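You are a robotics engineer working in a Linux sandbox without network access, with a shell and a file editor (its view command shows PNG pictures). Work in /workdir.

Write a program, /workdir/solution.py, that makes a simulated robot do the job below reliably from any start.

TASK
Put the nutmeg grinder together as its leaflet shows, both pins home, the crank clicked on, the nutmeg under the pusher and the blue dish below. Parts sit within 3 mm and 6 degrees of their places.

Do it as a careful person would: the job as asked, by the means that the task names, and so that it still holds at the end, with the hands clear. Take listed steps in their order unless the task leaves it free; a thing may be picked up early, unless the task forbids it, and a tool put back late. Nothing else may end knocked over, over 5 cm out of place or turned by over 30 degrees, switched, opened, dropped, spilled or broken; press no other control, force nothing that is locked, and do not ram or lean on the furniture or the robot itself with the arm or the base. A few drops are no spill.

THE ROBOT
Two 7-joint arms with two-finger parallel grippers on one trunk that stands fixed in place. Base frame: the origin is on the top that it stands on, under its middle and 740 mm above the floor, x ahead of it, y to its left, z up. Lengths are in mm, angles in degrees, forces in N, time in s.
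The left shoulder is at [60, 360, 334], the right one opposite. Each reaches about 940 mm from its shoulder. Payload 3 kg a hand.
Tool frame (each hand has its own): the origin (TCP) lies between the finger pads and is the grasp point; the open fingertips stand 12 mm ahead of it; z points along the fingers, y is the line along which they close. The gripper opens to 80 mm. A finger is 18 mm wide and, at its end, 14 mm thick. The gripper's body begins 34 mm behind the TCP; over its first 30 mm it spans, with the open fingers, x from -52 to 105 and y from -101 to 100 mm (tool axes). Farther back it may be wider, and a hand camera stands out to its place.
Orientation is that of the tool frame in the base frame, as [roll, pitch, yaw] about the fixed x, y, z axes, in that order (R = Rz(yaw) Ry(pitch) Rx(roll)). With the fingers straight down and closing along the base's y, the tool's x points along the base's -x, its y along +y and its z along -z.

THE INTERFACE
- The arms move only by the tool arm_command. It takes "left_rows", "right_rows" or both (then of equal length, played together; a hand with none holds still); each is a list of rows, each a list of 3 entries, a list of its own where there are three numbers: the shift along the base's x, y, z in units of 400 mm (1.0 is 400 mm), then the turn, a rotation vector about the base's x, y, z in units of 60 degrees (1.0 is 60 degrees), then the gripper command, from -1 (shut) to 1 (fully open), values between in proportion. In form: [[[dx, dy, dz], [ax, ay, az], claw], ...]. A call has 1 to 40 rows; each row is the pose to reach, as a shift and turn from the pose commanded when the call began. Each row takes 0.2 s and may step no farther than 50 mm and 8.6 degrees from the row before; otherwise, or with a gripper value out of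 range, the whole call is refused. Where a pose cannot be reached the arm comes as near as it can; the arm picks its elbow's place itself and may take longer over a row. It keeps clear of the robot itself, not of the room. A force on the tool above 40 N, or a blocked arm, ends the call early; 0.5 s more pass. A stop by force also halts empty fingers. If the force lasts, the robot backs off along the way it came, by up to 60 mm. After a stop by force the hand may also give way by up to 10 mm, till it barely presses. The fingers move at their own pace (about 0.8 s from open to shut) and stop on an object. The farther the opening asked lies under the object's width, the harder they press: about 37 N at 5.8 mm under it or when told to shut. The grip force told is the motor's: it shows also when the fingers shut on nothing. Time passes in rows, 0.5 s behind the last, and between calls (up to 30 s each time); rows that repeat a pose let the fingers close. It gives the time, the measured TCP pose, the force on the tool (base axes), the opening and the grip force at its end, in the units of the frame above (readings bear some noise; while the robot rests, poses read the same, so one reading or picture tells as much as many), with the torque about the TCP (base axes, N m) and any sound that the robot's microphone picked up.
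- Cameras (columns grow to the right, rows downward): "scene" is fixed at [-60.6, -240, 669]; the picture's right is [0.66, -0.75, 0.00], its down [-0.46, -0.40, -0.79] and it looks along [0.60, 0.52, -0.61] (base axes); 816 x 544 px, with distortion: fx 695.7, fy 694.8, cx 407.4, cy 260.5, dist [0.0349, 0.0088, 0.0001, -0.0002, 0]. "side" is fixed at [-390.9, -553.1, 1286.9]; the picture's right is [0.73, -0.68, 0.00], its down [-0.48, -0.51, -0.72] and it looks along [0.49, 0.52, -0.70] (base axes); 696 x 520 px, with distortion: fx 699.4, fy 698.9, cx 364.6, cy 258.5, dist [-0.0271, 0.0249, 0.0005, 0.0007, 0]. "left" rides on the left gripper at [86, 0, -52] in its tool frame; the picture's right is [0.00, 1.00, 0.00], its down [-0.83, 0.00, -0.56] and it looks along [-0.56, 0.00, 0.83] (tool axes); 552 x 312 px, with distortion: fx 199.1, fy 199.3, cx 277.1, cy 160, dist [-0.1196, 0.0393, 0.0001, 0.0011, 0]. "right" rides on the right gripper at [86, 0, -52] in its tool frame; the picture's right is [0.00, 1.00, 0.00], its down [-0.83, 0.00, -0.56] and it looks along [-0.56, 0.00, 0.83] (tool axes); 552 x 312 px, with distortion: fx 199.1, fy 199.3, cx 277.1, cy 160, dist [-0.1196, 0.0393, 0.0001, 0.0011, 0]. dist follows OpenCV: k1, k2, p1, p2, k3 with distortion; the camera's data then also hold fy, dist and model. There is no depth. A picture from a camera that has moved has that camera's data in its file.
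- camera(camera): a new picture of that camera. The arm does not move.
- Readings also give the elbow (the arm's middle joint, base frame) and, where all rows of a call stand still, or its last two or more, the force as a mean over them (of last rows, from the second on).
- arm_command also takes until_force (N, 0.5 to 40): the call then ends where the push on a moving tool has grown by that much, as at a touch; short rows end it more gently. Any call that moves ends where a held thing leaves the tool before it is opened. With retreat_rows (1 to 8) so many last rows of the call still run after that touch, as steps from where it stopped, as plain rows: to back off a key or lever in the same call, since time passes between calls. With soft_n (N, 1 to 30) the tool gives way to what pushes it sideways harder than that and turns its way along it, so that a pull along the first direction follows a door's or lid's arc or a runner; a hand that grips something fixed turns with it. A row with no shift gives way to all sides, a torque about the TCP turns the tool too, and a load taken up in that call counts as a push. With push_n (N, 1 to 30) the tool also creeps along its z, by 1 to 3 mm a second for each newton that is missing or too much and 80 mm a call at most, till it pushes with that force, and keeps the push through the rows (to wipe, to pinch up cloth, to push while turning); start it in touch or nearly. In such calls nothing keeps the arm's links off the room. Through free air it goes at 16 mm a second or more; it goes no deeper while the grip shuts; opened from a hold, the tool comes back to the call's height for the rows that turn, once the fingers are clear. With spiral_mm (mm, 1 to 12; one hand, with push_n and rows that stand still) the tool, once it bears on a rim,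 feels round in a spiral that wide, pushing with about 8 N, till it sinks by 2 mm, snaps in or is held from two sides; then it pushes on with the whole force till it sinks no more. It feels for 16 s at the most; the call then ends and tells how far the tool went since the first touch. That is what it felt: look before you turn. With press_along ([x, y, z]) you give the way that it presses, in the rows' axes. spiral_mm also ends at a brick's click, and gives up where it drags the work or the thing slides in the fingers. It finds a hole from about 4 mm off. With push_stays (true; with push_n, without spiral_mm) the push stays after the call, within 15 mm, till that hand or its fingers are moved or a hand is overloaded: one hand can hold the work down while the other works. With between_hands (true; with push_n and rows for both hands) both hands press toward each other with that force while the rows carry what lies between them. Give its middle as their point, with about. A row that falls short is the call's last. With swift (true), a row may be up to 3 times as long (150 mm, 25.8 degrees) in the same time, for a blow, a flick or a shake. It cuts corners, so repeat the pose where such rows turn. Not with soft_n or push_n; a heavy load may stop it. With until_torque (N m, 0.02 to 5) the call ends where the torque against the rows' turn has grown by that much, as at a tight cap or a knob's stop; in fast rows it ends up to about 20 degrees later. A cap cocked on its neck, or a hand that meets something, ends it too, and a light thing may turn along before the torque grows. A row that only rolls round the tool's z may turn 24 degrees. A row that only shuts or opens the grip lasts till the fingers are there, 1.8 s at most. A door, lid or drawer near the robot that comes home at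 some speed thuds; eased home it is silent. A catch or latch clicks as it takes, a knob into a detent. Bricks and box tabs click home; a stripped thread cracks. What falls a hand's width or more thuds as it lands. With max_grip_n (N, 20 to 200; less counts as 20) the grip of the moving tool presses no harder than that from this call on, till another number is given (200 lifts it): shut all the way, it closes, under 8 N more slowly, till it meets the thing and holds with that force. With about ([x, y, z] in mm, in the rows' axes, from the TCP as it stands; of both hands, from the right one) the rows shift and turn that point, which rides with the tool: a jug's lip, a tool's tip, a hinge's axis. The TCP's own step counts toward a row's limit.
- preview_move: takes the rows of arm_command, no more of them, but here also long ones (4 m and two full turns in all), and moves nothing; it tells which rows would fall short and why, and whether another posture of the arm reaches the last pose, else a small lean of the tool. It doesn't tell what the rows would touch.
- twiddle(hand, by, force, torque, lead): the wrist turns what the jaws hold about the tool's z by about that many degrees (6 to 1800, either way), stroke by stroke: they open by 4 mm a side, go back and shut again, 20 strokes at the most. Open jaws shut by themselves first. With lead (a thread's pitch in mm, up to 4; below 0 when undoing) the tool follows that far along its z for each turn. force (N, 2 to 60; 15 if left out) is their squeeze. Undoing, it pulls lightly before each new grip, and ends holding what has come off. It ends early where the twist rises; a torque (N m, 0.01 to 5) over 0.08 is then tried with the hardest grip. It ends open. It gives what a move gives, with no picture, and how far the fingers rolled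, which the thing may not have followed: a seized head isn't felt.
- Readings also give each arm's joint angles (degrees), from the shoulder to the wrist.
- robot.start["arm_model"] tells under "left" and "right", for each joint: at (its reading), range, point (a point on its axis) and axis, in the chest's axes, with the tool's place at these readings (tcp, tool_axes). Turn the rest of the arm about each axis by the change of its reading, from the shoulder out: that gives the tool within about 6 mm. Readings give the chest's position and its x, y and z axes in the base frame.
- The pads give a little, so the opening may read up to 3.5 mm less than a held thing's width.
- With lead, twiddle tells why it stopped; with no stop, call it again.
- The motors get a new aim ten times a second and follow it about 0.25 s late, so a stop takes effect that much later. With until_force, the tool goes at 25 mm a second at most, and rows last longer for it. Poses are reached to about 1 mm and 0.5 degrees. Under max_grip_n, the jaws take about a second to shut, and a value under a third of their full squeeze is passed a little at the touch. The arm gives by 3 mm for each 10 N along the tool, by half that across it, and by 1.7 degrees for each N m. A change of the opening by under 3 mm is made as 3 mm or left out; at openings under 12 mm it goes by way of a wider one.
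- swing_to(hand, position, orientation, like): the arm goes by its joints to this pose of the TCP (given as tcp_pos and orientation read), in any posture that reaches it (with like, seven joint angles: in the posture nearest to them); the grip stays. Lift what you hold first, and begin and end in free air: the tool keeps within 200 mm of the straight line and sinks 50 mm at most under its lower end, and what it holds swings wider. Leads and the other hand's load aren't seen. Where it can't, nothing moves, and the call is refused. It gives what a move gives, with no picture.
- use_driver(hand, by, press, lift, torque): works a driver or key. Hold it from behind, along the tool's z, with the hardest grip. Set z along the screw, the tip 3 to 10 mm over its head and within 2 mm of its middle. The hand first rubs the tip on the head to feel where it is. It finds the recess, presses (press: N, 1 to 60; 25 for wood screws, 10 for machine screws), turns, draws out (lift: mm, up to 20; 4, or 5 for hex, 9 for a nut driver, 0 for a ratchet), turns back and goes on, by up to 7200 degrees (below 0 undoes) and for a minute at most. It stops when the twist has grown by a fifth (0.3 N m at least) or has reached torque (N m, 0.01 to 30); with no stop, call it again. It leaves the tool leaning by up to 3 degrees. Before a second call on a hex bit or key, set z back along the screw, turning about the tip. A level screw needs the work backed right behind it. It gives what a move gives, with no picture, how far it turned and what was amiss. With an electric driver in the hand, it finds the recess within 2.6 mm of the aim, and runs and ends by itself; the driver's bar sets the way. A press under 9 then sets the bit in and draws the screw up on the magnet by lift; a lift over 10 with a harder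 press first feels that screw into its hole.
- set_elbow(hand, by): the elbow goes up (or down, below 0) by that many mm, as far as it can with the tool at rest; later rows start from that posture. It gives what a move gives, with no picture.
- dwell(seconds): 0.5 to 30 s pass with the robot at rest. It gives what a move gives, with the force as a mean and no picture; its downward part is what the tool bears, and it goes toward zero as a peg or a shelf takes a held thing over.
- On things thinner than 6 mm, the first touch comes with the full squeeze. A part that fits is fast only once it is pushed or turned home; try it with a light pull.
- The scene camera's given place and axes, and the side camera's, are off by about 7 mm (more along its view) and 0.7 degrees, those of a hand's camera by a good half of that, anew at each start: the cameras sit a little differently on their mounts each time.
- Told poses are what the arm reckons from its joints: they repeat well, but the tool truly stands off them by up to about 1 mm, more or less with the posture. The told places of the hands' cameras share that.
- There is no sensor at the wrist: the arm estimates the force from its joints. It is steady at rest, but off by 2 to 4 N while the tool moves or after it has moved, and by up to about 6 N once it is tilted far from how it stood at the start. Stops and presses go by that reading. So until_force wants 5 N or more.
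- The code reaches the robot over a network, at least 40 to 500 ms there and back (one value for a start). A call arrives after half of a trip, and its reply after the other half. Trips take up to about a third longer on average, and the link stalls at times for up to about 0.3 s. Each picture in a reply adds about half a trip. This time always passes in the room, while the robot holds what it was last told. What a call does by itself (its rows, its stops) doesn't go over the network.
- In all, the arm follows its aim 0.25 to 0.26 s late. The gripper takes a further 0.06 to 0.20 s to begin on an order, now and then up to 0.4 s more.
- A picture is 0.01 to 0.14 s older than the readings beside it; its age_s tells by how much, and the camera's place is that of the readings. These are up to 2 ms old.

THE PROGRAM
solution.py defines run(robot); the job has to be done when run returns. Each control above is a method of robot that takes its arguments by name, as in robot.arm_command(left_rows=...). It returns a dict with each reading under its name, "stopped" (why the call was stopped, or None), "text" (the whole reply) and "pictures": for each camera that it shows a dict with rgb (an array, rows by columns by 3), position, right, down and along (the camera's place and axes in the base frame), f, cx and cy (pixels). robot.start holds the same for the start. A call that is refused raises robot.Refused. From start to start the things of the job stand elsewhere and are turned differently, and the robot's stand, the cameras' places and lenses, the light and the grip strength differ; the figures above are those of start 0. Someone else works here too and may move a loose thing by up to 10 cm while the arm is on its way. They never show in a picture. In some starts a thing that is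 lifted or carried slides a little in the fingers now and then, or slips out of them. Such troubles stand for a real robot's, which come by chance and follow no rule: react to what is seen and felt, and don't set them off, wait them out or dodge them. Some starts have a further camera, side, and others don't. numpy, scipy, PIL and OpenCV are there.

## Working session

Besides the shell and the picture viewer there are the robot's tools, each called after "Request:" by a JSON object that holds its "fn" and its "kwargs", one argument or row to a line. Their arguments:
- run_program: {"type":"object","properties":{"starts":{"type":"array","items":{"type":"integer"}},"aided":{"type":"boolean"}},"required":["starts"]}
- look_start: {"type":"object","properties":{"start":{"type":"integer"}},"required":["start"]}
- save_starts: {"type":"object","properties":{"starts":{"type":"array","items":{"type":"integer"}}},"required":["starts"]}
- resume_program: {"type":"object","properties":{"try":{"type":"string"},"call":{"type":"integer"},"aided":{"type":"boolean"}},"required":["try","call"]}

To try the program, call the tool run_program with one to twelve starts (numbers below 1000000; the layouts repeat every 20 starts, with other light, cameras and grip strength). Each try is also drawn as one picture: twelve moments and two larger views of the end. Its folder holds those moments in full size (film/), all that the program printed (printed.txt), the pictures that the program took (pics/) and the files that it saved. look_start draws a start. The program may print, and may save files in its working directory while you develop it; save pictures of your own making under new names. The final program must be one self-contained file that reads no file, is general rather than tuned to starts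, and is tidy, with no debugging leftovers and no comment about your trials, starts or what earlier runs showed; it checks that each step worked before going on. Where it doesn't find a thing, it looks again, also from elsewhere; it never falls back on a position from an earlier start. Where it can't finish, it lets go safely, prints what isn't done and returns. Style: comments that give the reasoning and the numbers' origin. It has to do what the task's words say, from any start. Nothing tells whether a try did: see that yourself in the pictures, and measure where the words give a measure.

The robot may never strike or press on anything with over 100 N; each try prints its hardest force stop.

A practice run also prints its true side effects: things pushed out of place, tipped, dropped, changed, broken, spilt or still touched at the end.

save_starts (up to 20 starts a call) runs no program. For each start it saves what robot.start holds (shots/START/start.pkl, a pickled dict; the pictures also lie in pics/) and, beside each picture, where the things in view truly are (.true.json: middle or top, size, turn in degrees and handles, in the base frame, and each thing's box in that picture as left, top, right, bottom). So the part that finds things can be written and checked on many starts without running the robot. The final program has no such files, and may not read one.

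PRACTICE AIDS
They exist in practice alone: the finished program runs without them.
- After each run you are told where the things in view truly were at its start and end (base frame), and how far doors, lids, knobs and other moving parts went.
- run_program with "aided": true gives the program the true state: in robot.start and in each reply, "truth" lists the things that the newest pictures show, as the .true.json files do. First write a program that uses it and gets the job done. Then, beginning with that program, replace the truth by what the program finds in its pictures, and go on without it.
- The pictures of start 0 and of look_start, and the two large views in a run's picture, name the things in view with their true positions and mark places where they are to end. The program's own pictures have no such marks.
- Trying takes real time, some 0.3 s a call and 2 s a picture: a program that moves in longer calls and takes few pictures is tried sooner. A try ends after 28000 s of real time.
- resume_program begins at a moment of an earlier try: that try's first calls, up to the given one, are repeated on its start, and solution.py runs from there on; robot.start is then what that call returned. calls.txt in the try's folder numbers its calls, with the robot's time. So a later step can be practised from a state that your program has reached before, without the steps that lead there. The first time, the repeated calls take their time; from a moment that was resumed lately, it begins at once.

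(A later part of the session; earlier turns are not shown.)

```bash
cd /workdir; cat src/c_kin.py src/d_space.py src/e_vision.py
```

```text
# ---------------------------------------------------------------------------
# Arm kinematics
# ---------------------------------------------------------------------------

# Link lengths as robot.start["arm_model"] gives them: shoulder to elbow, the elbow's offset, elbow to
# wrist, the wrist's offset, and from there to the TCP.
UPPER, CRANKED, FORE, WRIST, TOOL = 316.0, 82.5, 384.0, 88.0, 207.0
LINK_A, LINK_B = np.hypot(UPPER, CRANKED), np.hypot(FORE, CRANKED)


class Chain:
    """One arm's joints. Poses are planned with joint 3 at zero, which is the posture with the elbow on top."""

    def __init__(self, start, hand):
        model = start["arm_model"][hand]
        self.shoulder = np.array(start["chest position"]) + model["point"][0]
        self.limits = np.array(model["range"], float)
        # The two arms are mirror images: their rolling joints count the opposite way.
        self.sign = float(np.sign(model["axis"][0][2]))

    def frames(self, q):
        """Frames of elbow, wrist (before and after its bend) and tool for a stack of joint readings."""
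        q = np.asarray(q, float)
        s = self.sign
        elbow = (pose(self.shoulder) @ RZ(s * q[..., 0]) @ RY(q[..., 1]) @ RZ(s * q[..., 2])
                 @ TR(CRANKED, 0, UPPER))
        fore = elbow @ RY(q[..., 3]) @ TR(-CRANKED, 0, FORE) @ RZ(s * q[..., 4])
        wrist = fore @ RY(q[..., 5])
        tool = wrist @ TR(-WRIST, 0, TOOL) @ RZ(s * q[..., 6])
        return elbow, fore, wrist, tool

    def solve(self, T):
        """Joint readings for a stack of tool poses, and the degrees left to the nearest joint's end.

        Joint 7 is swept: each value fixes the wrist point, and so the forearm. Where the wrist's
        bending axis stands square to that forearm, the chain closes."""
        T = np.asarray(T, float).reshape(-1, 4, 4)
        sweep = np.linspace(*self.limits[6], 42)
        miss = self._close(T[:, None], sweep[None])[1]
        i, j = np.nonzero(miss[:, :-1] * miss[:, 1:] <= 0)
        q7 = sweep[j] + (sweep[1] - sweep[0]) * miss[i, j] / (miss[i, j] - miss[i, j + 1] + 1e-12)
        q = self._close(T[i], q7)[0]
        room = np.nan_to_num(self.room(q), nan=-99.0)
        # Of several solutions, the one with the forearm rolled least is the one the arm comes to by itself.
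        rank = np.minimum(room, 0) * 100 - np.abs(q[:, 4])
        best, left = np.zeros((len(T), 7)), np.full(len(T), -99.0)
        order = np.argsort(np.nan_to_num(rank, nan=-1e9))
        best[i[order]], left[i[order]] = q[order], room[order]
        return best, left

    def room(self, q):
        room = np.minimum(q - self.limits[:, 0], self.limits[:, 1] - q)
        # The elbow is straight at 27 degrees (its two offsets), which ends the reach before its limit does.
        return np.minimum(room.min(-1), q[..., 3] - 35)

    def _close(self, T, q7):
        a = np.radians(self.sign * q7)[..., None]
        z = T[..., :3, 2] + 0 * a
        x = T[..., :3, 0] * np.cos(a) - T[..., :3, 1] * np.sin(a)
        y = np.cross(z, x)
        w = T[..., :3, 3] - TOOL * z + WRIST * x - self.shoulder
        d = np.linalg.norm(w, axis=-1)
        with np.errstate(invalid="ignore"):
            lift = np.arccos((d * d + LINK_A ** 2 - LINK_B ** 2) / (2 * d * LINK_A))
            bend = np.arccos((d * d - LINK_A ** 2 - LINK_B ** 2) / (2 * LINK_A * LINK_B))
        q1 = np.arctan2(w[..., 1], w[..., 0])
        q2 = np.arccos(w[..., 2] / d) - lift - np.arctan2(CRANKED, UPPER)
        q4 = bend + np.arctan2(CRANKED, UPPER) + np.arctan2(CRANKED, FORE)
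        fore = np.stack([np.sin(q2 + q4) * np.cos(q1), np.sin(q2 + q4) * np.sin(q1), np.cos(q2 + q4)], -1)
        side = np.stack([-np.sin(q1), np.cos(q1), 0 * q1], -1)
        q5 = np.arctan2((np.cross(side, y) * fore).sum(-1), (side * y).sum(-1))
        q6 = np.arctan2((np.cross(fore, z) * y).sum(-1), (fore * z).sum(-1))
        s = self.sign
        q = np.degrees(np.stack([s * q1, q2, 0 * q1, q4, s * q5, q6, 0 * q1], -1))
        q[..., 6] = q7
        return q, (fore * y).sum(-1)


# ---------------------------------------------------------------------------
# Clearance: the moving arm is a set of balls, what it may hit a set of blocks and cylinders
# ---------------------------------------------------------------------------


def skin(low, high, step, margin):
    """Balls of radius `margin` all over a block's surface."""
    axes = [np.linspace(a, b, int(np.ceil(abs(b - a) / step)) + 1) for a, b in zip(low, high)]
    P = np.stack(np.meshgrid(*axes), -1).reshape(-1, 3)
    P = P[(np.isclose(P, low) | np.isclose(P, high)).any(1)]
    return np.c_[P, np.full(len(P), margin)]


def rod(a, b, radius, n):
    return np.c_[np.linspace(a, b, n), np.full(n, radius)]


def placed(T, balls):
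    """Balls as they lie at each pose of a stack."""
    P = balls[:, :3] @ np.swapaxes(T[..., :3, :3], -1, -2) + T[..., None, :3, 3]
    return np.concatenate([P, np.broadcast_to(balls[:, 3:], P.shape[:-1] + (1,))], -1)


# The gripper's body narrows toward the fingers; the camera stands out on its +x side and a plug on its
# -x side. Each keeps 4 mm of air.
HAND = np.vstack([skin((-22, -101, -60), (22, 101, -34), 13, 4), rod((0, -78, -78), (0, 78, -78), 37, 9),
                  skin((-52, -16, -100), (-30, 16, -44), 14, 4),
                  skin((64, -21, -72), (105, 21, -34), 14, 4), rod((30, 0, -95), (70, 0, -65), 16, 4),
                  rod((0, 0, -120), (0, 0, -150), 52, 2), rod((30, 30, -135), (-30, 30, -135), 50, 3),
                  rod((30, -30, -135), (-30, -30, -135), 50, 3)])
WRIST_LINK = np.vstack([rod((-WRIST, 0, 50), (-WRIST, 0, -35), 58, 3), rod((-WRIST, 0, 0), (0, 0, 0), 62, 3)])
FOREARM = np.vstack([rod((0, 0, -270), (0, 0, 0), 68, 6), rod((0, -65, -90), (0, -65, 0), 55, 3),
                     rod((0, 65, -90), (0, 65, 0), 55, 3)])
ELBOW = np.vstack([rod((0, -50, 0), (0, 50, 0), 72, 3), rod((-CRANKED, 0, -150), (-CRANKED, 0, -60), 70, 2)])


def finger_balls(width):
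    """Fingers are 18 mm wide and 14 mm thick at the tip, and thicker toward the body."""
    half = np.vstack([skin((-9, width / 2, -8), (9, width / 2 + 14, 12), 7, 1),
                      skin((-10, width / 2 + 4, -34), (10, width / 2 + 24, -18), 10, 1.5)])
    return np.vstack([half, half * [1, -1, 1, 1]])


def load_balls(name, T):
    """A carried part, T being its pose in the tool frame."""
    return np.vstack([placed(T @ S, skin(-half, half, 14, 1)) for S, half, _ in SHAPES[name].solids])


def solids_of(places, but=()):
    return [(T @ S, half, is_round) for name, T in places.items() if name not in but
            for S, half, is_round in SHAPES[name].solids]


def distance(balls, solids, far=40.0):
    """The least distance (`far` at most) from each set of balls in a stack to the solids and the table."""
    least = np.minimum((balls[..., 2] - balls[..., 3]).min(-1), far)
    low = (balls[..., :3] - balls[..., 3:]).min(-2) - far
    high = (balls[..., :3] + balls[..., 3:]).max(-2) + far
    for T, half, is_round in solids:
        extent = np.abs(T[:3, :3]) @ half
        near = np.nonzero(((low < T[:3, 3] + extent) & (high > T[:3, 3] - extent)).all(-1))[0]
        if len(near):
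            P = np.abs((balls[near, :, :3] - T[:3, 3]) @ T[:3, :3])
            if is_round:
                P[..., 0], P[..., 1] = np.hypot(P[..., 0], P[..., 1]), 0
            P -= half
            d = np.linalg.norm(np.maximum(P, 0), axis=-1) + np.minimum(P.max(-1), 0) - balls[near, :, 3]
            least[near] = np.minimum(least[near], d.min(-1))
    return least


# ---------------------------------------------------------------------------
# Seeing: the parts' edges are drawn into pictures, and poses are moved till they lie on the edges there
# ---------------------------------------------------------------------------


def hidden(P, tri):
    """Which points lie over 1 mm behind one of the triangles; both are given in the camera's frame."""
    a, b, c = tri[:, 0], tri[:, 1], tri[:, 2]
    n = np.cross(b - a, c - a)
    depth = (n * a).sum(1)
    a, b, c, n, depth = (v[depth < 0] for v in (a, b, c, n, depth))
    Q = P - unit(P)
    inside = (Q @ np.cross(a, b).T <= 0) & (Q @ np.cross(b, c).T <= 0) & (Q @ np.cross(c, a).T <= 0)
    return (inside & (Q @ n.T < depth)).any(1)


class Mount:
    """How far a camera sits off its told place, and how well that is known."""

    def __init__(self, mm, degrees):
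        self.fix = np.zeros(6)
        self.kept = np.zeros(6)
        self.weight = np.diag(1 / np.array([mm, mm, 2 * mm, degrees, degrees, degrees]) ** 2)


class View:
    """A picture with its camera. One from a hand also knows the tool's pose and the fingers' opening."""

    def __init__(self, picture, mount, tool=None, width=0.0):
        axes = np.stack([picture["right"], picture["down"], picture["along"]], 1)
        self.told = pose(picture["position"], Rotation.from_matrix(axes).as_matrix())
        self.mount, self.tool, self.width = mount, tool, width
        self.own = np.zeros(6)      # what this picture alone is off by, as the arm is in this posture
        self.f = np.array([picture["f"], picture.get("fy", picture["f"])])
        self.c = np.array([picture["cx"], picture["cy"]])
        self.dist = np.array(picture.get("dist", np.zeros(5)), float)
        self.rgb = np.asarray(picture["rgb"])
        self.size = np.array(self.rgb.shape[1::-1])
        self.image = cv2.GaussianBlur(self.rgb.astype(np.float32), (0, 0), 0.6)
        self.fingers = [] if tool is None else [(finger_shape(width), tool)]

    @property
    def T(self):
        return self.told @ twist(self.mount.fix + self.own)

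    def pixels(self, Q):
        """Where points in the camera's frame lie in the picture."""
        z = np.maximum(Q[..., 2], 1e-3)
        x, y = np.clip(Q[..., 0] / z, -3, 3), np.clip(Q[..., 1] / z, -3, 3)
        k1, k2, p1, p2, k3 = self.dist
        r2 = x * x + y * y
        g = 1 + r2 * (k1 + r2 * (k2 + r2 * k3))
        return np.stack([x * g + 2 * p1 * x * y + p2 * (r2 + 2 * x * x),
                         y * g + p1 * (r2 + 2 * y * y) + 2 * p2 * x * y], -1) * self.f + self.c

    def outline(self, shape, T, others=()):
        """The edge points of a shape that show: in its frame, in the picture, and the way across each."""
        to_camera = inv(self.T)
        C, e = to_camera @ T, shape.edges
        Q = apply(C, e[:, :3])
        sight = unit(inv(C)[:3, 3] - e[:, :3])
        face1, face2 = (e[:, 6:9] * sight).sum(1), (e[:, 9:12] * sight).sum(1)
        shows = ((face1 > 0) != (face2 > 0)) | ((e[:, 12] > 0) & (np.maximum(face1, face2) > 0.1))
        uv = self.pixels(Q)
        i = np.nonzero(shows & (Q[:, 2] > 20) & (uv > 3).all(1) & (uv < self.size - 4).all(1))[0]
        for other, S in [(shape, T), *self.fingers, *others]:
            if len(i):
                tri = apply(to_camera @ S, other.tri)
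                corners = self.pixels(tri.reshape(-1, 3))
                k = ((uv[i] > corners.min(0) - 3) & (uv[i] < corners.max(0) + 3)).all(1)
                if k.any():
                    k[k] = hidden(Q[i[k]], tri)
                    i = i[~k]
        along = unit(self.pixels(Q[i] + 0.5 * e[i, 3:6] @ C[:3, :3].T) - uv[i])
        return e[i, :3], uv[i], np.c_[-along[:, 1], along[:, 0]]

    def profiles(self, uv, across, span):
        """The colour's change across each edge point, every half pixel: as it is, and evened for brightness."""
        steps = np.arange(-span - 0.5, span + 0.51, 0.5)
        colour = 0
        for aside in (-1, 0, 1):
            X = (uv + aside * across[:, ::-1] * [1, -1])[:, None] + across[:, None] * steps[:, None]
            X = X.astype(np.float32)
            colour = colour + cv2.remap(self.image, X[..., 0], X[..., 1], cv2.INTER_CUBIC,
                                        borderMode=cv2.BORDER_REPLICATE) / 3
        raw = np.linalg.norm(colour[:, 2:] - colour[:, :-2], axis=2)
        return steps[1:-1], raw, raw * np.sqrt(100 / (np.abs(colour[:, 1:-1]).mean(2) + 10))

    def match(self, uv, across, reach, near):
        """How far the picture's edge lies from each point, and the weight of that finding.

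        Single points would snap to the wrong one of two close edges, so the whole outline first votes
        on a common shift of up to `reach` pixels; each point then takes the edge `near` that."""
        steps, raw, strength = self.profiles(uv, across, reach + 2 * near + 0.5)
        rows, voted = np.arange(len(uv)), np.zeros(len(uv))
        if reach:
            shifts = np.mgrid[-reach:reach + 0.1:0.5, -reach:reach + 0.1:0.5].reshape(2, -1)
            shifts = shifts[:, np.hypot(*shifts) <= reach]
            at = np.rint((across @ shifts - steps[0]) * 2).astype(int)
            votes = (strength / (strength + 10))[rows[:, None], at].sum(0)
            voted = across @ shifts[:, (votes * (1 - 0.1 * (np.hypot(*shifts) / reach) ** 2)).argmax()]
        before, top, after = raw[:, :-2], raw[:, 1:-1], raw[:, 2:]
        steps, strength = steps[1:-1], strength[:, 1:-1]
        peak = (top > before) & (top >= after) & (strength > 2)
        j = (peak * np.minimum(strength, 25) ** 0.7 * np.exp(-0.5 * ((steps - voted[:, None]) / near) ** 2)).argmax(1)
        before, top, after, peak, strength = (v[rows, j] for v in (before, top, after, peak, strength))
        offset = steps[j] + 0.25 * (before - after) / np.minimum(before - 2 * top + after, -1e-6)
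        weight = peak * strength / (strength + 6) / (1 + ((offset - voted) / near) ** 2) ** 2
        return np.where(peak, offset, 0), weight


class Body:
    """Parts that move as one in a fit. `sigma` tells how far (mm, degrees) it may lie from T along and
    about the axes of `axes`; 0 fixes it. With `held`, poses are given in the tool frame."""

    def __init__(self, parts, T, sigma, axes=EYE4, held=False):
        self.parts, self.start, self.axes, self.held = parts, T, axes, held
        self.weight = 1 / np.maximum(np.array(sigma, float), 1e-4) ** 2
        self.move = np.zeros(6)
        self.score, self.points, self.spread = 0.0, 0, np.array(sigma, float)

    @property
    def T(self):
        return self.start @ self.axes @ twist(self.move) @ inv(self.axes)

    def seen_from(self, view):
        return view.tool @ self.T if self.held else self.T


# Errors of neighbouring edge points go together, so each counts as if it were 1.5 pixels unsure.
PIXEL_WEIGHT = 1 / 1.5 ** 2
# From posture to posture the told tool pose is off by some tenths of a mm.
POSTURE_WEIGHT = 1 / np.array([0.25, 0.25, 0.25, 0.05, 0.05, 0.05]) ** 2
FINE = ((0, 1.5), (0, 1.0), (0, 1.0))


def fit(bodies, views, reaches=(4, 2), screens=(), learn=False):
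    """Moves bodies, and camera mounts as far as they are unsure, till the edges agree (Gauss-Newton).

    `screens` are further things that may hide them. With `learn`, the mounts keep what was found."""
    mounts = list({id(v.mount): v.mount for v in views}.values())
    items = bodies + mounts + views
    at = {id(item): np.arange(6) + 6 * k for k, item in enumerate(items)}
    for reach, near in [(r, 1.5) for r in reaches] + list(FINE):
        H, g = np.zeros((6 * len(items),) * 2), np.zeros(6 * len(items))
        for body in bodies:
            body.score, body.points = 0.0, 0
        for view in views:
            shown = [(body, SHAPES[name], body.seen_from(view) @ S) for body in bodies for name, S in body.parts]
            for body in bodies:
                found = [(T, *view.outline(shape, T, [s[1:] for s in shown if s[2] is not T] + list(screens)))
                         for owner, shape, T in shown if owner is body]
                if sum(len(f[1]) for f in found) < 8:
                    continue
                W = np.vstack([apply(T, P) for T, P, _, _ in found])
                uv, across = np.vstack([f[2] for f in found]), np.vstack([f[3] for f in found])
                offset, weight = view.match(uv, across, reach, near)
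                body.score += weight.sum()
                body.points += len(weight)
                camera, frame = view.T, body.seen_from(view) @ body.axes
                Q = apply(inv(camera), W)
                G = np.stack([((view.pixels(Q + 0.01 * d) - uv) * across).sum(1) / 0.01 for d in np.eye(3)], 1)
                by_camera = -np.c_[G, np.radians(np.cross(Q, G))]
                G = G @ camera[:3, :3].T @ frame[:3, :3]
                by_body = np.c_[G, np.radians(np.cross(apply(inv(frame), W), G))]
                # A held part rides with the camera, so the arm's error does not move it in the picture.
                J = np.c_[by_body, by_camera, by_camera]
                k = np.r_[at[id(body)], at[id(view.mount)], at[id(view)]]
                H[np.ix_(k, k)] += J.T @ (J * weight[:, None]) * PIXEL_WEIGHT
                g[k] += J.T @ (weight * offset) * PIXEL_WEIGHT
        priors = ([(np.diag(b.weight), b.move) for b in bodies] + [(m.weight, m.fix - m.kept) for m in mounts]
                  + [(np.diag(POSTURE_WEIGHT), v.own) for v in views])
        for item, (weight, value) in zip(items, priors):
            H[np.ix_(at[id(item)], at[id(item)])] += weight
            g[at[id(item)]] -= weight @ value
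        unsure = np.linalg.inv(H)
        step = unsure @ g
        for item, value in zip(items, [b.move for b in bodies] + [m.fix for m in mounts] + [v.own for v in views]):
            value += step[at[id(item)]]
    for body in bodies:
        body.score /= max(body.points, 1)
        body.spread = np.sqrt(np.diag(unsure)[at[id(body)]])
    for mount in mounts:
        if learn:
            mount.kept, mount.weight = mount.fix.copy(), np.linalg.inv(unsure[np.ix_(at[id(mount)], at[id(mount)])])
```

```bash
cd /workdir; cat src/g_arm.py dev/aid.py dev/sv.py dev/build.py dev/exp4.py
```

```text
# ---------------------------------------------------------------------------
# Moving an arm
# ---------------------------------------------------------------------------


class Trouble(Exception):
    """A step did not work; the text says what was seen or felt."""


JOINT_ROOM = 5.0        # degrees that every planned pose keeps from the joints' ends


class Arm:
    def __init__(self, job, hand):
        self.job, self.robot, self.hand = job, job.robot, hand
        self.chain = Chain(self.robot.start, hand)
        self.mount = Mount(4.0, 0.5)        # the hand cameras' errors as the robot's description gives them
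        self.opening = 80.0                 # what the fingers were last told
        self.load, self.grip = None, None   # the part in the hand, and its pose in the tool frame
        self.other = None

    def read(self, what):
        return np.array(self.job.reply[self.hand + "_" + what], float)

    @property
    def T(self):
        return pose(self.read("tcp_pos"), Rotation.from_euler("xyz", self.read("orientation"), degrees=True).as_matrix())

    @property
    def width(self):
        return float(self.read("width"))

    def force(self):
        key = "mean force" if self.hand + "_mean force" in self.job.reply else "ft_force"
        return self.read(key)

    def rows(self, poses, opening=None, **options):
        """Runs through poses in one call. They count from the pose as it reads, so a steady sag drops out."""
        self.opening = self.opening if opening is None else float(np.clip(opening, 0, 80))
        now, rows = self.T, []
        for T in poses:
            spin = untwist(T @ inv(now))[3:]
            rows.append([((T[:3, 3] - now[:3, 3]) / 400).tolist(), (spin / 60).tolist(), self.opening / 40 - 1])
        return self.job.call("arm_command", **{self.hand + "_rows": rows}, **options)

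    def follow(self, poses, opening=None):
        """Runs through poses in free air, and makes sure that it got there."""
        while poses:
            now = self.T
            # A call's turn is one rotation vector, which has to stay well under half a turn.
            n = next((k for k, T in enumerate(poses[:38]) if k and gap(now, T)[1] > 150), min(len(poses), 38))
            piece, poses = poses[:n], poses[n:]
            reply = self.rows(line(now, piece[0], 45, 8) + piece[1:], opening)
            if reply["stopped"] or gap(self.T, piece[-1])[0] > 8:
                raise Trouble(f"the {self.hand} arm did not get where it was sent ({reply['stopped']})")
            self.tidy_elbow()

    def move(self, T, step=20.0, opening=None):
        self.follow(line(self.T, T, step), opening)

    def settle(self, T):
        """Takes out what a move left of its error."""
        for _ in range(2):
            mm, degrees = gap(self.T, T)
            if mm > 0.25 or degrees > 0.15:
                self.rows(line(self.T, T, 5) + [T])

    def fingers(self, opening, **options):
        self.rows([self.T] * 2, opening, **options)
        for _ in range(4):
            before = self.width
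            self.rows([self.T])
            if abs(self.width - before) < 0.3:
                break

    def push(self, way, length, force, step=3.0):
        """Goes up to `length` along `way` till the push has grown by `force`; tells whether it touched."""
        now = self.T
        reply = self.rows(line(now, shifted(now, way * length), max(step, length / 38)), until_force=force)
        return bool(reply["stopped"])

    def tidy_elbow(self):
        """The arm lets its elbow drift aside; the plans, and the room to the wall, count on it on top."""
        q, room = self.chain.solve(self.T)
        if room[0] > 0 and np.linalg.norm(self.chain.frames(q[0])[0][:3, 3] - self.read("elbow")) > 60:
            self.job.call("set_elbow", hand=self.hand, by=100)

    def look(self):
        reply = self.job.call("camera", camera=self.hand)
        return View(reply["pictures"][self.hand], self.mount, self.T, self.width)

    def links(self, q):
        elbow, fore, wrist, _ = self.chain.frames(q)
        return np.concatenate([placed(elbow, ELBOW), placed(fore, FOREARM), placed(wrist, WRIST_LINK)], -2)

    def pedestals(self):
        """Both arms' fixed feet and the camera mast between them, as they measure in the pictures."""
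        feet = [(pose(arm.chain.shoulder * [1, 1, 0] + [0, 0, z]), np.array([r, r, h]), True)
                for arm in (self, self.other) for r, z, h in ((85, 30, 30), (70, 170, 170))]
        between = (self.chain.shoulder + self.other.chain.shoulder) / 2
        return feet + [(pose(between), np.array([60, 60, 600]), True)]

    def as_solids(self, q=None):
        """This arm as something that the other may hit."""
        q = self.read("joint angles") if q is None else q
        tool = self.chain.frames(q)[3]
        balls = [(pose(b[:3]), np.full(3, b[3]), True) for b in self.links(q)]
        return balls + [(tool @ TR(0, 0, -80), np.array([32, 104, 46]), False),
                        (tool @ TR(70, 0, -65), np.array([38, 22, 32]), False),
                        (tool @ TR(0, 0, -11), np.array([11, 60, 23]), False),
                        (tool @ TR(0, 0, -140), np.array([75, 75, 30]), True)]

    def clearance(self, q, width, solids, extra=None, far=40.0):
        """Air (mm, beyond the margins) between the arm in each posture and the solids."""
        tool = self.chain.frames(q)[3]
        hand = placed(tool, np.vstack([HAND, finger_balls(width)] + ([] if extra is None else [extra])))
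        return np.minimum(distance(hand, solids + self.pedestals(), far), distance(self.links(q), solids, far))

    def rate(self, poses, width, solids, extra=None):
        """Joint room and clearance for each of many poses; the clearance is -99 where none is reached."""
        q, room = self.chain.solve(poses)
        air = np.full(len(q), -99.0)
        ok = np.nonzero(room > JOINT_ROOM)[0]
        for k in range(0, len(ok), 200):
            air[ok[k:k + 200]] = self.clearance(q[ok[k:k + 200]], width, solids, extra)
        return room, air

    def travel(self, T, opening=None):
        """Goes to a pose by a way that keeps clear of all that is known, straight in the joints if it can."""
        solids = solids_of(self.job.places, but=[self.load]) + self.other.as_solids()
        width = self.width if self.load or opening is None else max(self.width, opening)
        load = load_balls(self.load, self.grip) if self.load else None
        (first, last), room = self.chain.solve([self.T, T])
        if room[1] < 0:
            raise Trouble(f"the {self.hand} arm cannot reach its next pose")
        if room[0] < -10:
            first = self.read("joint angles")
        ends = self.clearance(np.array([first, last]), width, solids, load)
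        if ends[1] < -3:
            raise Trouble(f"something is in the way of the {self.hand} arm")

        def stretch(a, b):
            n = int(np.abs(b - a).max() / 2.5) + 2
            return np.linspace(a, b, n)

        def is_clear(way):
            # 15 mm of air on the way; near its ends no more than they have themselves.
            q = np.vstack([stretch(a, b) for a, b in zip(way, way[1:])])
            P = self.chain.frames(q)[3][:, :3, 3]
            wanted = np.minimum.reduce([np.full(len(q), 15.0),
                                        ends[0] - 1 + 0.15 * np.linalg.norm(P - P[0], axis=1),
                                        ends[1] - 1 + 0.15 * np.linalg.norm(P - P[-1], axis=1)])
            return all((self.clearance(q[k::4], width, solids, load, 16) >= wanted[k::4]).all()
                       for k in (2, 0, 1, 3) if len(q) > k)

        for way in self.ways(first, last):
            if is_clear(way):
                poses = self.chain.frames(np.vstack([stretch(a, b)[1:] for a, b in zip(way, way[1:])]))[3]
                return self.follow(thinned(self.T, list(poses[:-1]) + [T], 25 if self.load else 40), opening)
        raise Trouble(f"the {self.hand} arm finds no clear way")

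    def ways(self, first, last):
        """Ways in the joints: the straight one, then over the top, then by random postures; short ones first."""
        yield [first, last]

        def raised(q, by):
            # Leaning the upper arm back and opening the elbow lifts the hand and hardly tilts it.
            q = q + by * np.array([0, -1.0, 0, 0, 0, 1.0, 0])
            return np.clip(q, self.chain.limits[:, 0] + JOINT_ROOM, self.chain.limits[:, 1] - JOINT_ROOM)

        for by in (6, 12, 20, 30):
            yield [first, raised((first + last) / 2, by), last]
            yield [first, raised(first, by), raised(last, by), last]
        dice = np.random.default_rng(0)
        for k in range(240):
            spread = np.array([1, 1, 0, 1, 1, 1, 2]) * (5 + k / 8)
            vias = [first + (last - first) * t + dice.normal(size=7) * spread for t in np.sort(dice.random(1 + k % 2))]
            yield [first] + [raised(q, 12) for q in vias] + [last]


def thinned(start, poses, step):
    """As few of the poses as keep each row within `step` mm and 7 degrees."""
    kept = [start]
    for before, T in zip([start] + poses, poses):
        mm, degrees = gap(kept[-1], T)
        if (mm > step or degrees > 7) and before is not kept[-1]:
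            kept += line(kept[-1], before, step, 7)
    return kept[1:] + line(kept[-1], poses[-1], step, 7)
def truth_places(things):
    out={};pins=[]
    for t in things:
        c=np.array(t['centre']);n=t['name'];y=t['yaw']
        if 'pin' in n:pins.append(TR(*c)@RZ(y)@RX(-90)@TR(0,0,-13.5))
        elif 'grating' in n:out['drum']=TR(*c)@RZ(y-20)@RY(90)@TR(0,0,-44)
        elif 'crank' in n:out['crank']=TR(*c)@RZ(y+180)@RX(90)@TR(-28,0,2)
        elif 'leaflet' in n:out['leaflet']=TR(c[0],c[1],0)@RZ(y)@TR(0,-96.5,0)
        else:
            for k in('base','column','housing','chute','pusher','dish','nutmeg','rest'):
                if k in n:out[k]=TR(c[0],c[1],0)@RZ(y)
    for k,T in zip(('pin1','pin2'),sorted(pins,key=lambda T:T[0,3])):out[k]=T
    return out
def fmt(T):
    return f"{np.round(T[:3,3],1).tolist()} {np.round(Rotation.from_matrix(T[:3,:3]).as_euler('xyz',degrees=True),1).tolist()}"
def overlay(v,things,z=2):
    im=cv2.resize(v.rgb[:,:,::-1],None,fx=z,fy=z,interpolation=cv2.INTER_CUBIC)
    for i,(sh,T) in enumerate(things):
        P,uv,n=v.outline(sh,T,[t for j,t in enumerate(things) if j!=i])
        for u in (uv+.5)*z-.5:cv2.circle(im,(int(round(u[0])),int(round(u[1]))),1 if z>1 else 0,(0,255,0),-1)
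    return im
import sys;sys.path.insert(0,'/workdir/dev')
from core import *
exec(open('/workdir/dev/aid.py').read())
import pickle,glob
def survey(d):
    m=Mount(4,.5);L=pickle.load(open(d+'/log.pkl','rb'))
    T=pickle.load(open(d+'/truth.pkl','rb'));T=[t for t in T if t['centre'][0]>100]
    return [View(l[1],m,l[2],l[3]) for l in L],truth_places(T)
if __name__=='__main__':
    V,P=survey(sys.argv[1]);ims=[cv2.resize(v.rgb[:,:,::-1],None,fx=1.2,fy=1.2,interpolation=cv2.INTER_CUBIC) for v in V]
    cv2.imwrite('/workdir/pics/a.png',np.vstack([np.hstack(ims[k:k+3]) for k in range(0,len(ims),3)]))
import sys,glob,os
os.chdir('/workdir')
parts=sorted(glob.glob('src/*.py'))
extra=sys.argv[1:]
s=''.join(open(p).read() for p in parts)
open('dev/core.py','w').write(s)
open('solution.py','w').write(s+''.join('\n\n'+open(e).read() for e in extra))
def run(robot):
    j=Job(robot);L=j.L;R=j.R;truth={}
    def note():
        for t in j.reply.get('truth',[]):truth[t['name'],tuple(np.round(t['centre'],-1))]=t
    note();j.places={}
    try:
        R.travel(TR(460,-260,320)@DOWN)
        L.move(shifted(L.T,[0,-60,max(0,310-L.T[2,3])]))
        for x,y,az in((250,170,-20),(440,150,-90),(620,170,-170),(620,350,-180),(440,350,-110),(260,360,0)):
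            T=lean(az,34);T[:3,3]=np.array([x,y,350])-(T@CAM)[:3,3]
            try:L.travel(T)
            except Trouble as e:print(x,y,e);continue
            j.look(L,'survey');note()
    finally:
        pickle.dump(j.log,open('log.pkl','wb'));pickle.dump(list(truth.values()),open('truth.pkl','wb'))
```

```bash
cd /workdir; cat dev/expjob.py dev/exp1.py dev/exp3.py dev/lg.py dev/mkstate.py; python3 dev/sv.py runs/024_start0; ls runs/024_start0 shots/0 shots/0/pics; cat shots/0/pics/*scene*.true.json | head -c 3000
```

```text
import pickle
CAM=TR(86,0,-52)@pose(R=Rotation.from_matrix(np.array([[0,1,0],[-.8278,0,-.5611],[-.5611,0,.8278]]).T).as_matrix())
def lean(az,tilt): return RZ(az)@RY(tilt)@DOWN
STAND=(8,8,0,0,0,8)
class Job:
    def __init__(s,robot):
        s.robot=robot;s.reply=robot.start;s.places=truth_places(robot.start['truth']) if 'truth' in robot.start else {}
        s.L=Arm(s,'left');s.R=Arm(s,'right');s.L.other=s.R;s.R.other=s.L;s.log=[]
    def call(s,m,**k):
        r=getattr(s.robot,m)(**k)
        if 'left_tcp_pos' in r:s.reply=r
        if r['stopped']:print('   stop:',r['stopped'])
        if 'heard' in r['text']:print('   ',[l for l in r['text'].split('\n') if 'heard' in l],'heard' in r)
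        for key in r:
            if 'sound' in key or 'short' in key:print('   ',key,r[key])
        return r
    def look(s,a,tag=''):
        v=a.look();s.log.append((tag,dict(position=v.told[:3,3],right=v.told[:3,0],down=v.told[:3,1],along=v.told[:3,2],f=v.f[0],fy=v.f[1],cx=v.c[0],cy=v.c[1],dist=v.dist,rgb=v.rgb),v.tool,v.width,dict(s.places),a.load,a.grip,a.mount.fix.copy()));return v
    def st(s,a,tag): print(tag,fmt(a.T),'F',a.force().round(1),'w',a.width,'q',a.read('joint angles').round())
    def calibrate(s):
        L=s.L;c=s.places['base'][:3,3]+[-20,-60,0];vs=[]
        for az,t in((0,10),(-80,10),(-150,10),(70,0),(0,35)):
            T=lean(az,t);T[:3,3]=c-(T@CAM)[:3,2]*260-(T@CAM)[:3,3]
            try:L.travel(T)
            except Trouble as e:print(e);continue
            vs.append(s.look(L,'cal'))
        names=['base','column','housing','chute','pusher','dish','pin1','pin2','drum','crank']
        B=[Body([(n,EYE4)],s.places[n],(3,3,0,0,0,2) if n in names[:6] else (2,2,2,2,2,2)) for n in names]
        fit(B,vs,(12,8,4,2),learn=True);print('mount',L.mount.fix.round(2))
        for n,b in zip(names,B):print(n,fmt(b.T),round(b.score,2));s.places[n]=b.T
    def pick(s,a,n,G,opening):
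        T=s.places[n]@G;a.travel(T@TR(0,0,-50),opening);v=s.look(a,'pre '+n)
        b=Body([(n,EYE4)],s.places[n],(1,1,0,0,0,1) if abs(s.places[n][2,2])>.9 else (.7,)*6);fit([b],[v],(2,),[(SHAPES[k],T) for k,T in s.places.items() if k!=n]);print('pre',n,b.move.round(2),round(b.score,2));s.places[n]=b.T
        T=s.places[n]@G;a.move(T,10);a.settle(T);a.fingers(0);s.st(a,'grip '+n)
        a.load=n;a.grip=inv(G);a.move(shifted(a.T,[0,0,40]),8);s.st(a,'lifted')
    def put(s,a,n,P,way,length,tgt,force=10,over=4):
        a.travel(shifted(P@inv(a.grip),-way*(length+4)+UP*25));T=shifted(P@inv(a.grip),-way*(length+4));a.move(T,10);a.settle(T);v=s.look(a,'put '+n)
        h=Body([(n,EYE4)],a.grip,(1,.3,1,.3,1,.3),axes=inv(a.grip),held=True)
        t=Body([(k,inv(s.places['base'])@s.places[k]) for k in tgt],s.places['base'],(1,1,0,0,0,.5))
        fit([h,t],[v],(3,2));print('put',n,'held',h.move.round(2),round(h.score,2),'target',t.move.round(2),round(t.score,2),v.own.round(2))
        D=t.T@inv(s.places['base']);P=D@P;a.grip=h.T
        for k in tgt:s.places[k]=D@s.places[k]
        T=shifted(P@inv(a.grip),-way*(length+4));a.settle(T);s.st(a,'before')
        a.push(way,length+4+over,force);s.st(a,'pushed');print('  off',((a.T@a.grip)[:3,3]-P[:3,3]).round(2));s.look(a,'in '+n);s.places[n]=P
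    def release(s,a,opening,back=50):
        a.fingers(opening);a.load=None;a.move(a.T@TR(0,0,-back),10);s.look(a,'after')
def best(j,a,n,Gs,P,way,length,w,ignore=()):
    S=solids_of(j.places,but=[n])+a.other.as_solids();Gs=np.array(Gs);T=j.places[n]@Gs;sc=np.full(len(Gs),99.)
    for X in(T,T@TR(0,0,-50),P@Gs,pose(-way*(length+4))@P@Gs):
        room,air=a.rate(X,w,S);sc=np.minimum(sc,np.minimum(room,air*3+8))
    print('best',n,sc.argmax(),sc.round());return Gs[sc.argmax()]
def view_pose(j,a,point,dirs,dists=(160,190,220),w=0):
    Ts=[];cost=[]
    for k,(az,el) in enumerate(dirs):
        for d in dists:
            for roll in range(0,360,30):
                C=pose(point)@RZ(az)@RY(90+el)@RZ(roll)@TR(0,0,-d);Ts.append(C@inv(CAM));cost.append(k*10+d/20)
    Ts=np.array(Ts);room,air=a.rate(Ts,w,solids_of(j.places)+a.other.as_solids())
    sc=np.minimum(np.minimum(room,air),15)*10-np.array(cost);return Ts[sc.argmax()]
def run(robot):
    j=Job(robot);L=j.L;P=j.places
    try:
        j.R.travel(TR(480,-220,300)@DOWN)
        j.calibrate()
        def col():return P['base']@TR(SOCKET_X,0,0)
        j.pick(L,'column',TR(0,0,70)@lean(0,20),60);j.put(L,'column',col()@TR(0,0,16),-UP,23,['base']);j.release(L,60)
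        G=RX(90)@TR(0,-15,6)@lean(-90,55)
        j.pick(L,'pin1',RX(90)@TR(0,-15.5,6.5)@lean(-90,35),40);j.put(L,'pin1',col()@TR(0,-22,29)@RX(-90),col()[:3,1],51,['base','column'],8);j.release(L,45)
        Gh=best(j,L,'housing',[TR(*((0,0,86) if az%180==0 else (-2,0,79)))@lean(az,t) for az in(0,90,180,270) for t in(0,15,30,45)],col()@TR(0,0,72.5),-UP,24,75)
        j.pick(L,'housing',Gh,75);j.put(L,'housing',col()@TR(0,0,72.5),-UP,24,['base','column']);j.release(L,75)
        j.pick(L,'pin2',G,45);j.put(L,'pin2',col()@TR(0,-22,83)@RX(-90),col()[:3,1],51,['base','column','housing'],8);j.release(L,45)
        j.pick(L,'drum',RY(-90)@TR(17,0,1)@lean(180,35),75);j.put(L,'drum',col()@TR(39.5+19,0,72.5+AXLE_Z)@RZ(180)@RY(90),-col()[:3,0],55,['base','column','housing'],10,0);j.release(L,75)
        robot.camera(camera='scene')
    finally:
        pickle.dump(j.log,open('log.pkl','wb'))
def tr(j,names):
    for t in j.reply.get('truth',[]):
        if any(n in t['name'] for n in names) and 'rest' not in t['name']:print('    T',t['name'],np.round(t['centre'],1),t['yaw'],t['size'])
def run(robot):
    j=resumed(robot);L=j.L;R=j.R;P=j.places
    try:
        def col():return P['base']@TR(SOCKET_X,0,0)
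        P['crank']=col()@TR(-51.8,0,72.5+AXLE_Z)@RY(90);P['drum']=col()@TR(41,0,72.5+AXLE_Z)@RZ(180)@RY(90)
        def see():
            T=view_pose(j,L,col()[:3,3]+[0,-24,50],[(175,30),(175,40),(170,50)])
            L.travel(T,0);j.look(L,'see');tr(j,['pin','base'])
        ay=col()[:3,1]
        for z,t in((83,55),):
            cs=[(az,t) for az in(-90,) for t in range(35,80,5)]
            Ts=np.array([col()@TR(0,-22-19.5,z)@lean(az,t)@TR(-9,0,-12) for az,t in cs]);S=solids_of(P,but=['pin1' if z<50 else 'pin2']);sc=np.full(len(cs),99.)
            for X in(Ts,pose(-ay*25+UP*10)@Ts):
                room,air=L.rate(X,0,S);sc=np.minimum(sc,np.minimum(room,air*3+8))
            print(cs[sc.argmax()],sc.max());T=Ts[sc.argmax()];assert sc.max()>8
            L.travel(shifted(T,-ay*25+UP*10),0);L.move(shifted(T,-ay*8),5);L.settle(shifted(T,-ay*8))
            for k in range(18):
                j.call('arm_command',left_rows=[[(ay*1/400).tolist(),[0,0,0],-1]]*3)
                print(k,((L.T[:3,3]-T[:3,3])@ay).round(1),(L.force()@ay).round(1))
                if L.force()@ay<-10:break
                if k%3==2:j.look(L,'push');tr(j,['pin','base','housing'])
            j.look(L,'push');tr(j,['pin','base','housing'])
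            L.move(shifted(T,-ay*25),5)
        see()
    finally:
        pickle.dump(j.log,open('log.pkl','wb'))
import sys;sys.path.insert(0,'/workdir/dev')
from core import *
exec(open('/workdir/dev/aid.py').read())
import pickle,glob
def load(run):
    d=glob.glob(f'/workdir/runs/{int(run):03d}_*')[0];out=[]
    for tag,pic,tool,w,places,ld,grip,fix in pickle.load(open(d+'/log.pkl','rb')):
        m=Mount(4,.5);m.fix=fix;v=View(pic,m,tool,w);P=dict(places)
        if ld:P[ld]=tool@grip
        out.append((tag,v,P))
    return out
if __name__=='__main__':
    L=load(sys.argv[1]);print([(i,l[0]) for i,l in enumerate(L)])
    if len(sys.argv)>2:
        z=float(sys.argv[3]) if len(sys.argv)>3 else 1.4
        ims=[]
        for i in map(int,sys.argv[2].split(',')):
            tag,v,P=L[i];im=overlay(v,[(SHAPES[k],T) for k,T in P.items()],2) if len(sys.argv)<5 else cv2.resize(v.rgb[:,:,::-1],None,fx=2,fy=2,interpolation=cv2.INTER_CUBIC)
            im=cv2.resize(im[:,150:-150],None,fx=z/2,fy=z/2,interpolation=cv2.INTER_AREA);cv2.putText(im,f'{i} {tag}',(5,20),0,.6,(255,0,255),2);ims.append(im)
        n=3 if z<1.6 else 2
        while len(ims)%n and len(ims)>n:ims.append(ims[0]*0)
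        cv2.imwrite('/workdir/pics/a.png',np.vstack([np.hstack(ims[k:k+n]) for k in range(0,len(ims),n)]))
import sys,pickle,glob,numpy as np
run=int(sys.argv[1]);d=glob.glob(f'/workdir/runs/{run:03d}_*')[0]
tag,pic,tool,w,places,ld,grip,fix=pickle.load(open(d+'/log.pkl','rb'))[-1]
st=pickle.load(open('/workdir/shots/0/start.pkl','rb'))
def J(x):
    if isinstance(x,dict):return {k:J(v) for k,v in x.items()}
    if isinstance(x,np.ndarray):return x.round(6).tolist()
    if isinstance(x,(list,tuple)):return [J(v) for v in x]
    return x
open('/workdir/dev/state.py','w').write(f"""STATE={J(dict(places=places,fix=fix,model=st['arm_model']))}
def resumed(robot):
    robot.start.setdefault('arm_model',STATE['model']);robot.start.setdefault('chest position',[0,0,334])
    j=Job(robot);j.places={{k:np.array(v) for k,v in STATE['places'].items()}};m=j.L.mount;m.fix=np.array(STATE['fix']);m.kept=m.fix.copy();m.weight=np.diag(1/np.array([.2,.2,.3,.06,.06,.06])**2)
    return j
""")
runs/024_start0:
calls.txt
film
film.png
log.pkl
pics
printed.txt
solution.py
truth.pkl

shots/0:
pics
start.pkl

shots/0/pics:
000_left.json
000_left.png
000_left.true.json
000_right.json
000_right.png
000_right.true.json
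000_scene.json
000_scene.png
000_scene.true.json
000_side.json
000_side.png
000_side.true.json
{"time_s": 0.0, "things": [{"name": "iron grinder base", "centre": [438.0, 352.0, 20.0], "size": [150.0, 104.0, 39.0], "yaw": 0.0, "tilt": 0, "foot_top_z": [0.0, 39.0], "box": [273, 262, 392, 348]}, {"name": "square column", "centre": [305.0, 348.0, 40.0], "size": [30.0, 30.0, 80.0], "yaw": 3.0, "tilt": 0, "foot_top_z": [0.0, 80.0], "box": [239, 302, 280, 369]}, {"name": "lock pin", "centre": [385.0, 148.0, 19.0], "size": [18.0, 18.0, 71.0], "yaw": 11.0, "tilt": 90, "foot_top_z": [10.0, 28.0], "box": [392, 376, 446, 409]}, {"name": "grinder housing", "centre": [184.0, 179.0, 47.0], "size": [54.0, 56.0, 93.0], "yaw": -108.0, "tilt": 0, "foot_top_z": [0.0, 93.0], "box": [236, 414, 306, 517]}, {"name": "lock pin", "centre": [434.0, 157.0, 19.0], "size": [18.0, 18.0, 71.0], "yaw": 11.0, "tilt": 90, "foot_top_z": [10.0, 28.0], "box": [412, 352, 465, 382]}, {"name": "grating drum", "centre": [505.0, 185.0, 39.0], "size": [51.0, 51.0, 88.0], "yaw": -149.0, "tilt": 90, "foot_top_z": [13.0, 64.0], "box": [433, 281, 486, 338]}, {"name": "feed chute", "centre": [656.0, 302.0, 21.0], "size": [36.0, 36.0, 42.0], "yaw": 90.0, "tilt": 0, "foot_top_z": [0.0, 42.0], "box": [439, 222, 472, 262]}, {"name": "round nutmeg", "centre": [228.0, 291.0, 11.0], "size": [22.0, 22.0, 22.0], "yaw": 177.0, "tilt": 0, "foot_top_z": [0.0, 22.0], "box": [235, 399, 253, 418]}, {"name": "wooden pusher", "centre": [355.0, 443.0, 30.0], "size": [28.0, 28.0, 60.0], "yaw": 177.0, "tilt": 0, "foot_top_z": [0.0, 60.0], "box": [232, 272, 263, 313]}, {"name": "blue catch dish", "centre": [568.0, 309.0, 12.0], "size": [56.0, 56.0, 24.0], "yaw": -136.0, "tilt": 0, "foot_top_z": [0.0, 24.0], "box": [396, 253, 434, 285]}, {"name":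 "red grinder crank", "centre": [265.0, 178.0, 14.0], "size": [84.0, 28.0, 48.0], "yaw": -90.0, "tilt": 90, "foot_top_z": [0.0, 28.0], "box": [293, 415, 370, 460]}, {"name": "grinder leaflet", "centre": [452.0, 581.0, 133.0], "size": [420.0, 193.0, 265.0], "yaw": 0.0, "tilt": 0, "foot_top_z": [0.0, 265.0], "box": [48, 36, 375, 335]}, {"name": "drum rest", "centre": [446.0, 174.0, 11.0], "size": [250.0, 110.0, 21.0], "yaw": 11.0, "tilt": 0, "foot_top_z": [0.0, 21.0], "box": [347, 292, 508, 445]}]}
```

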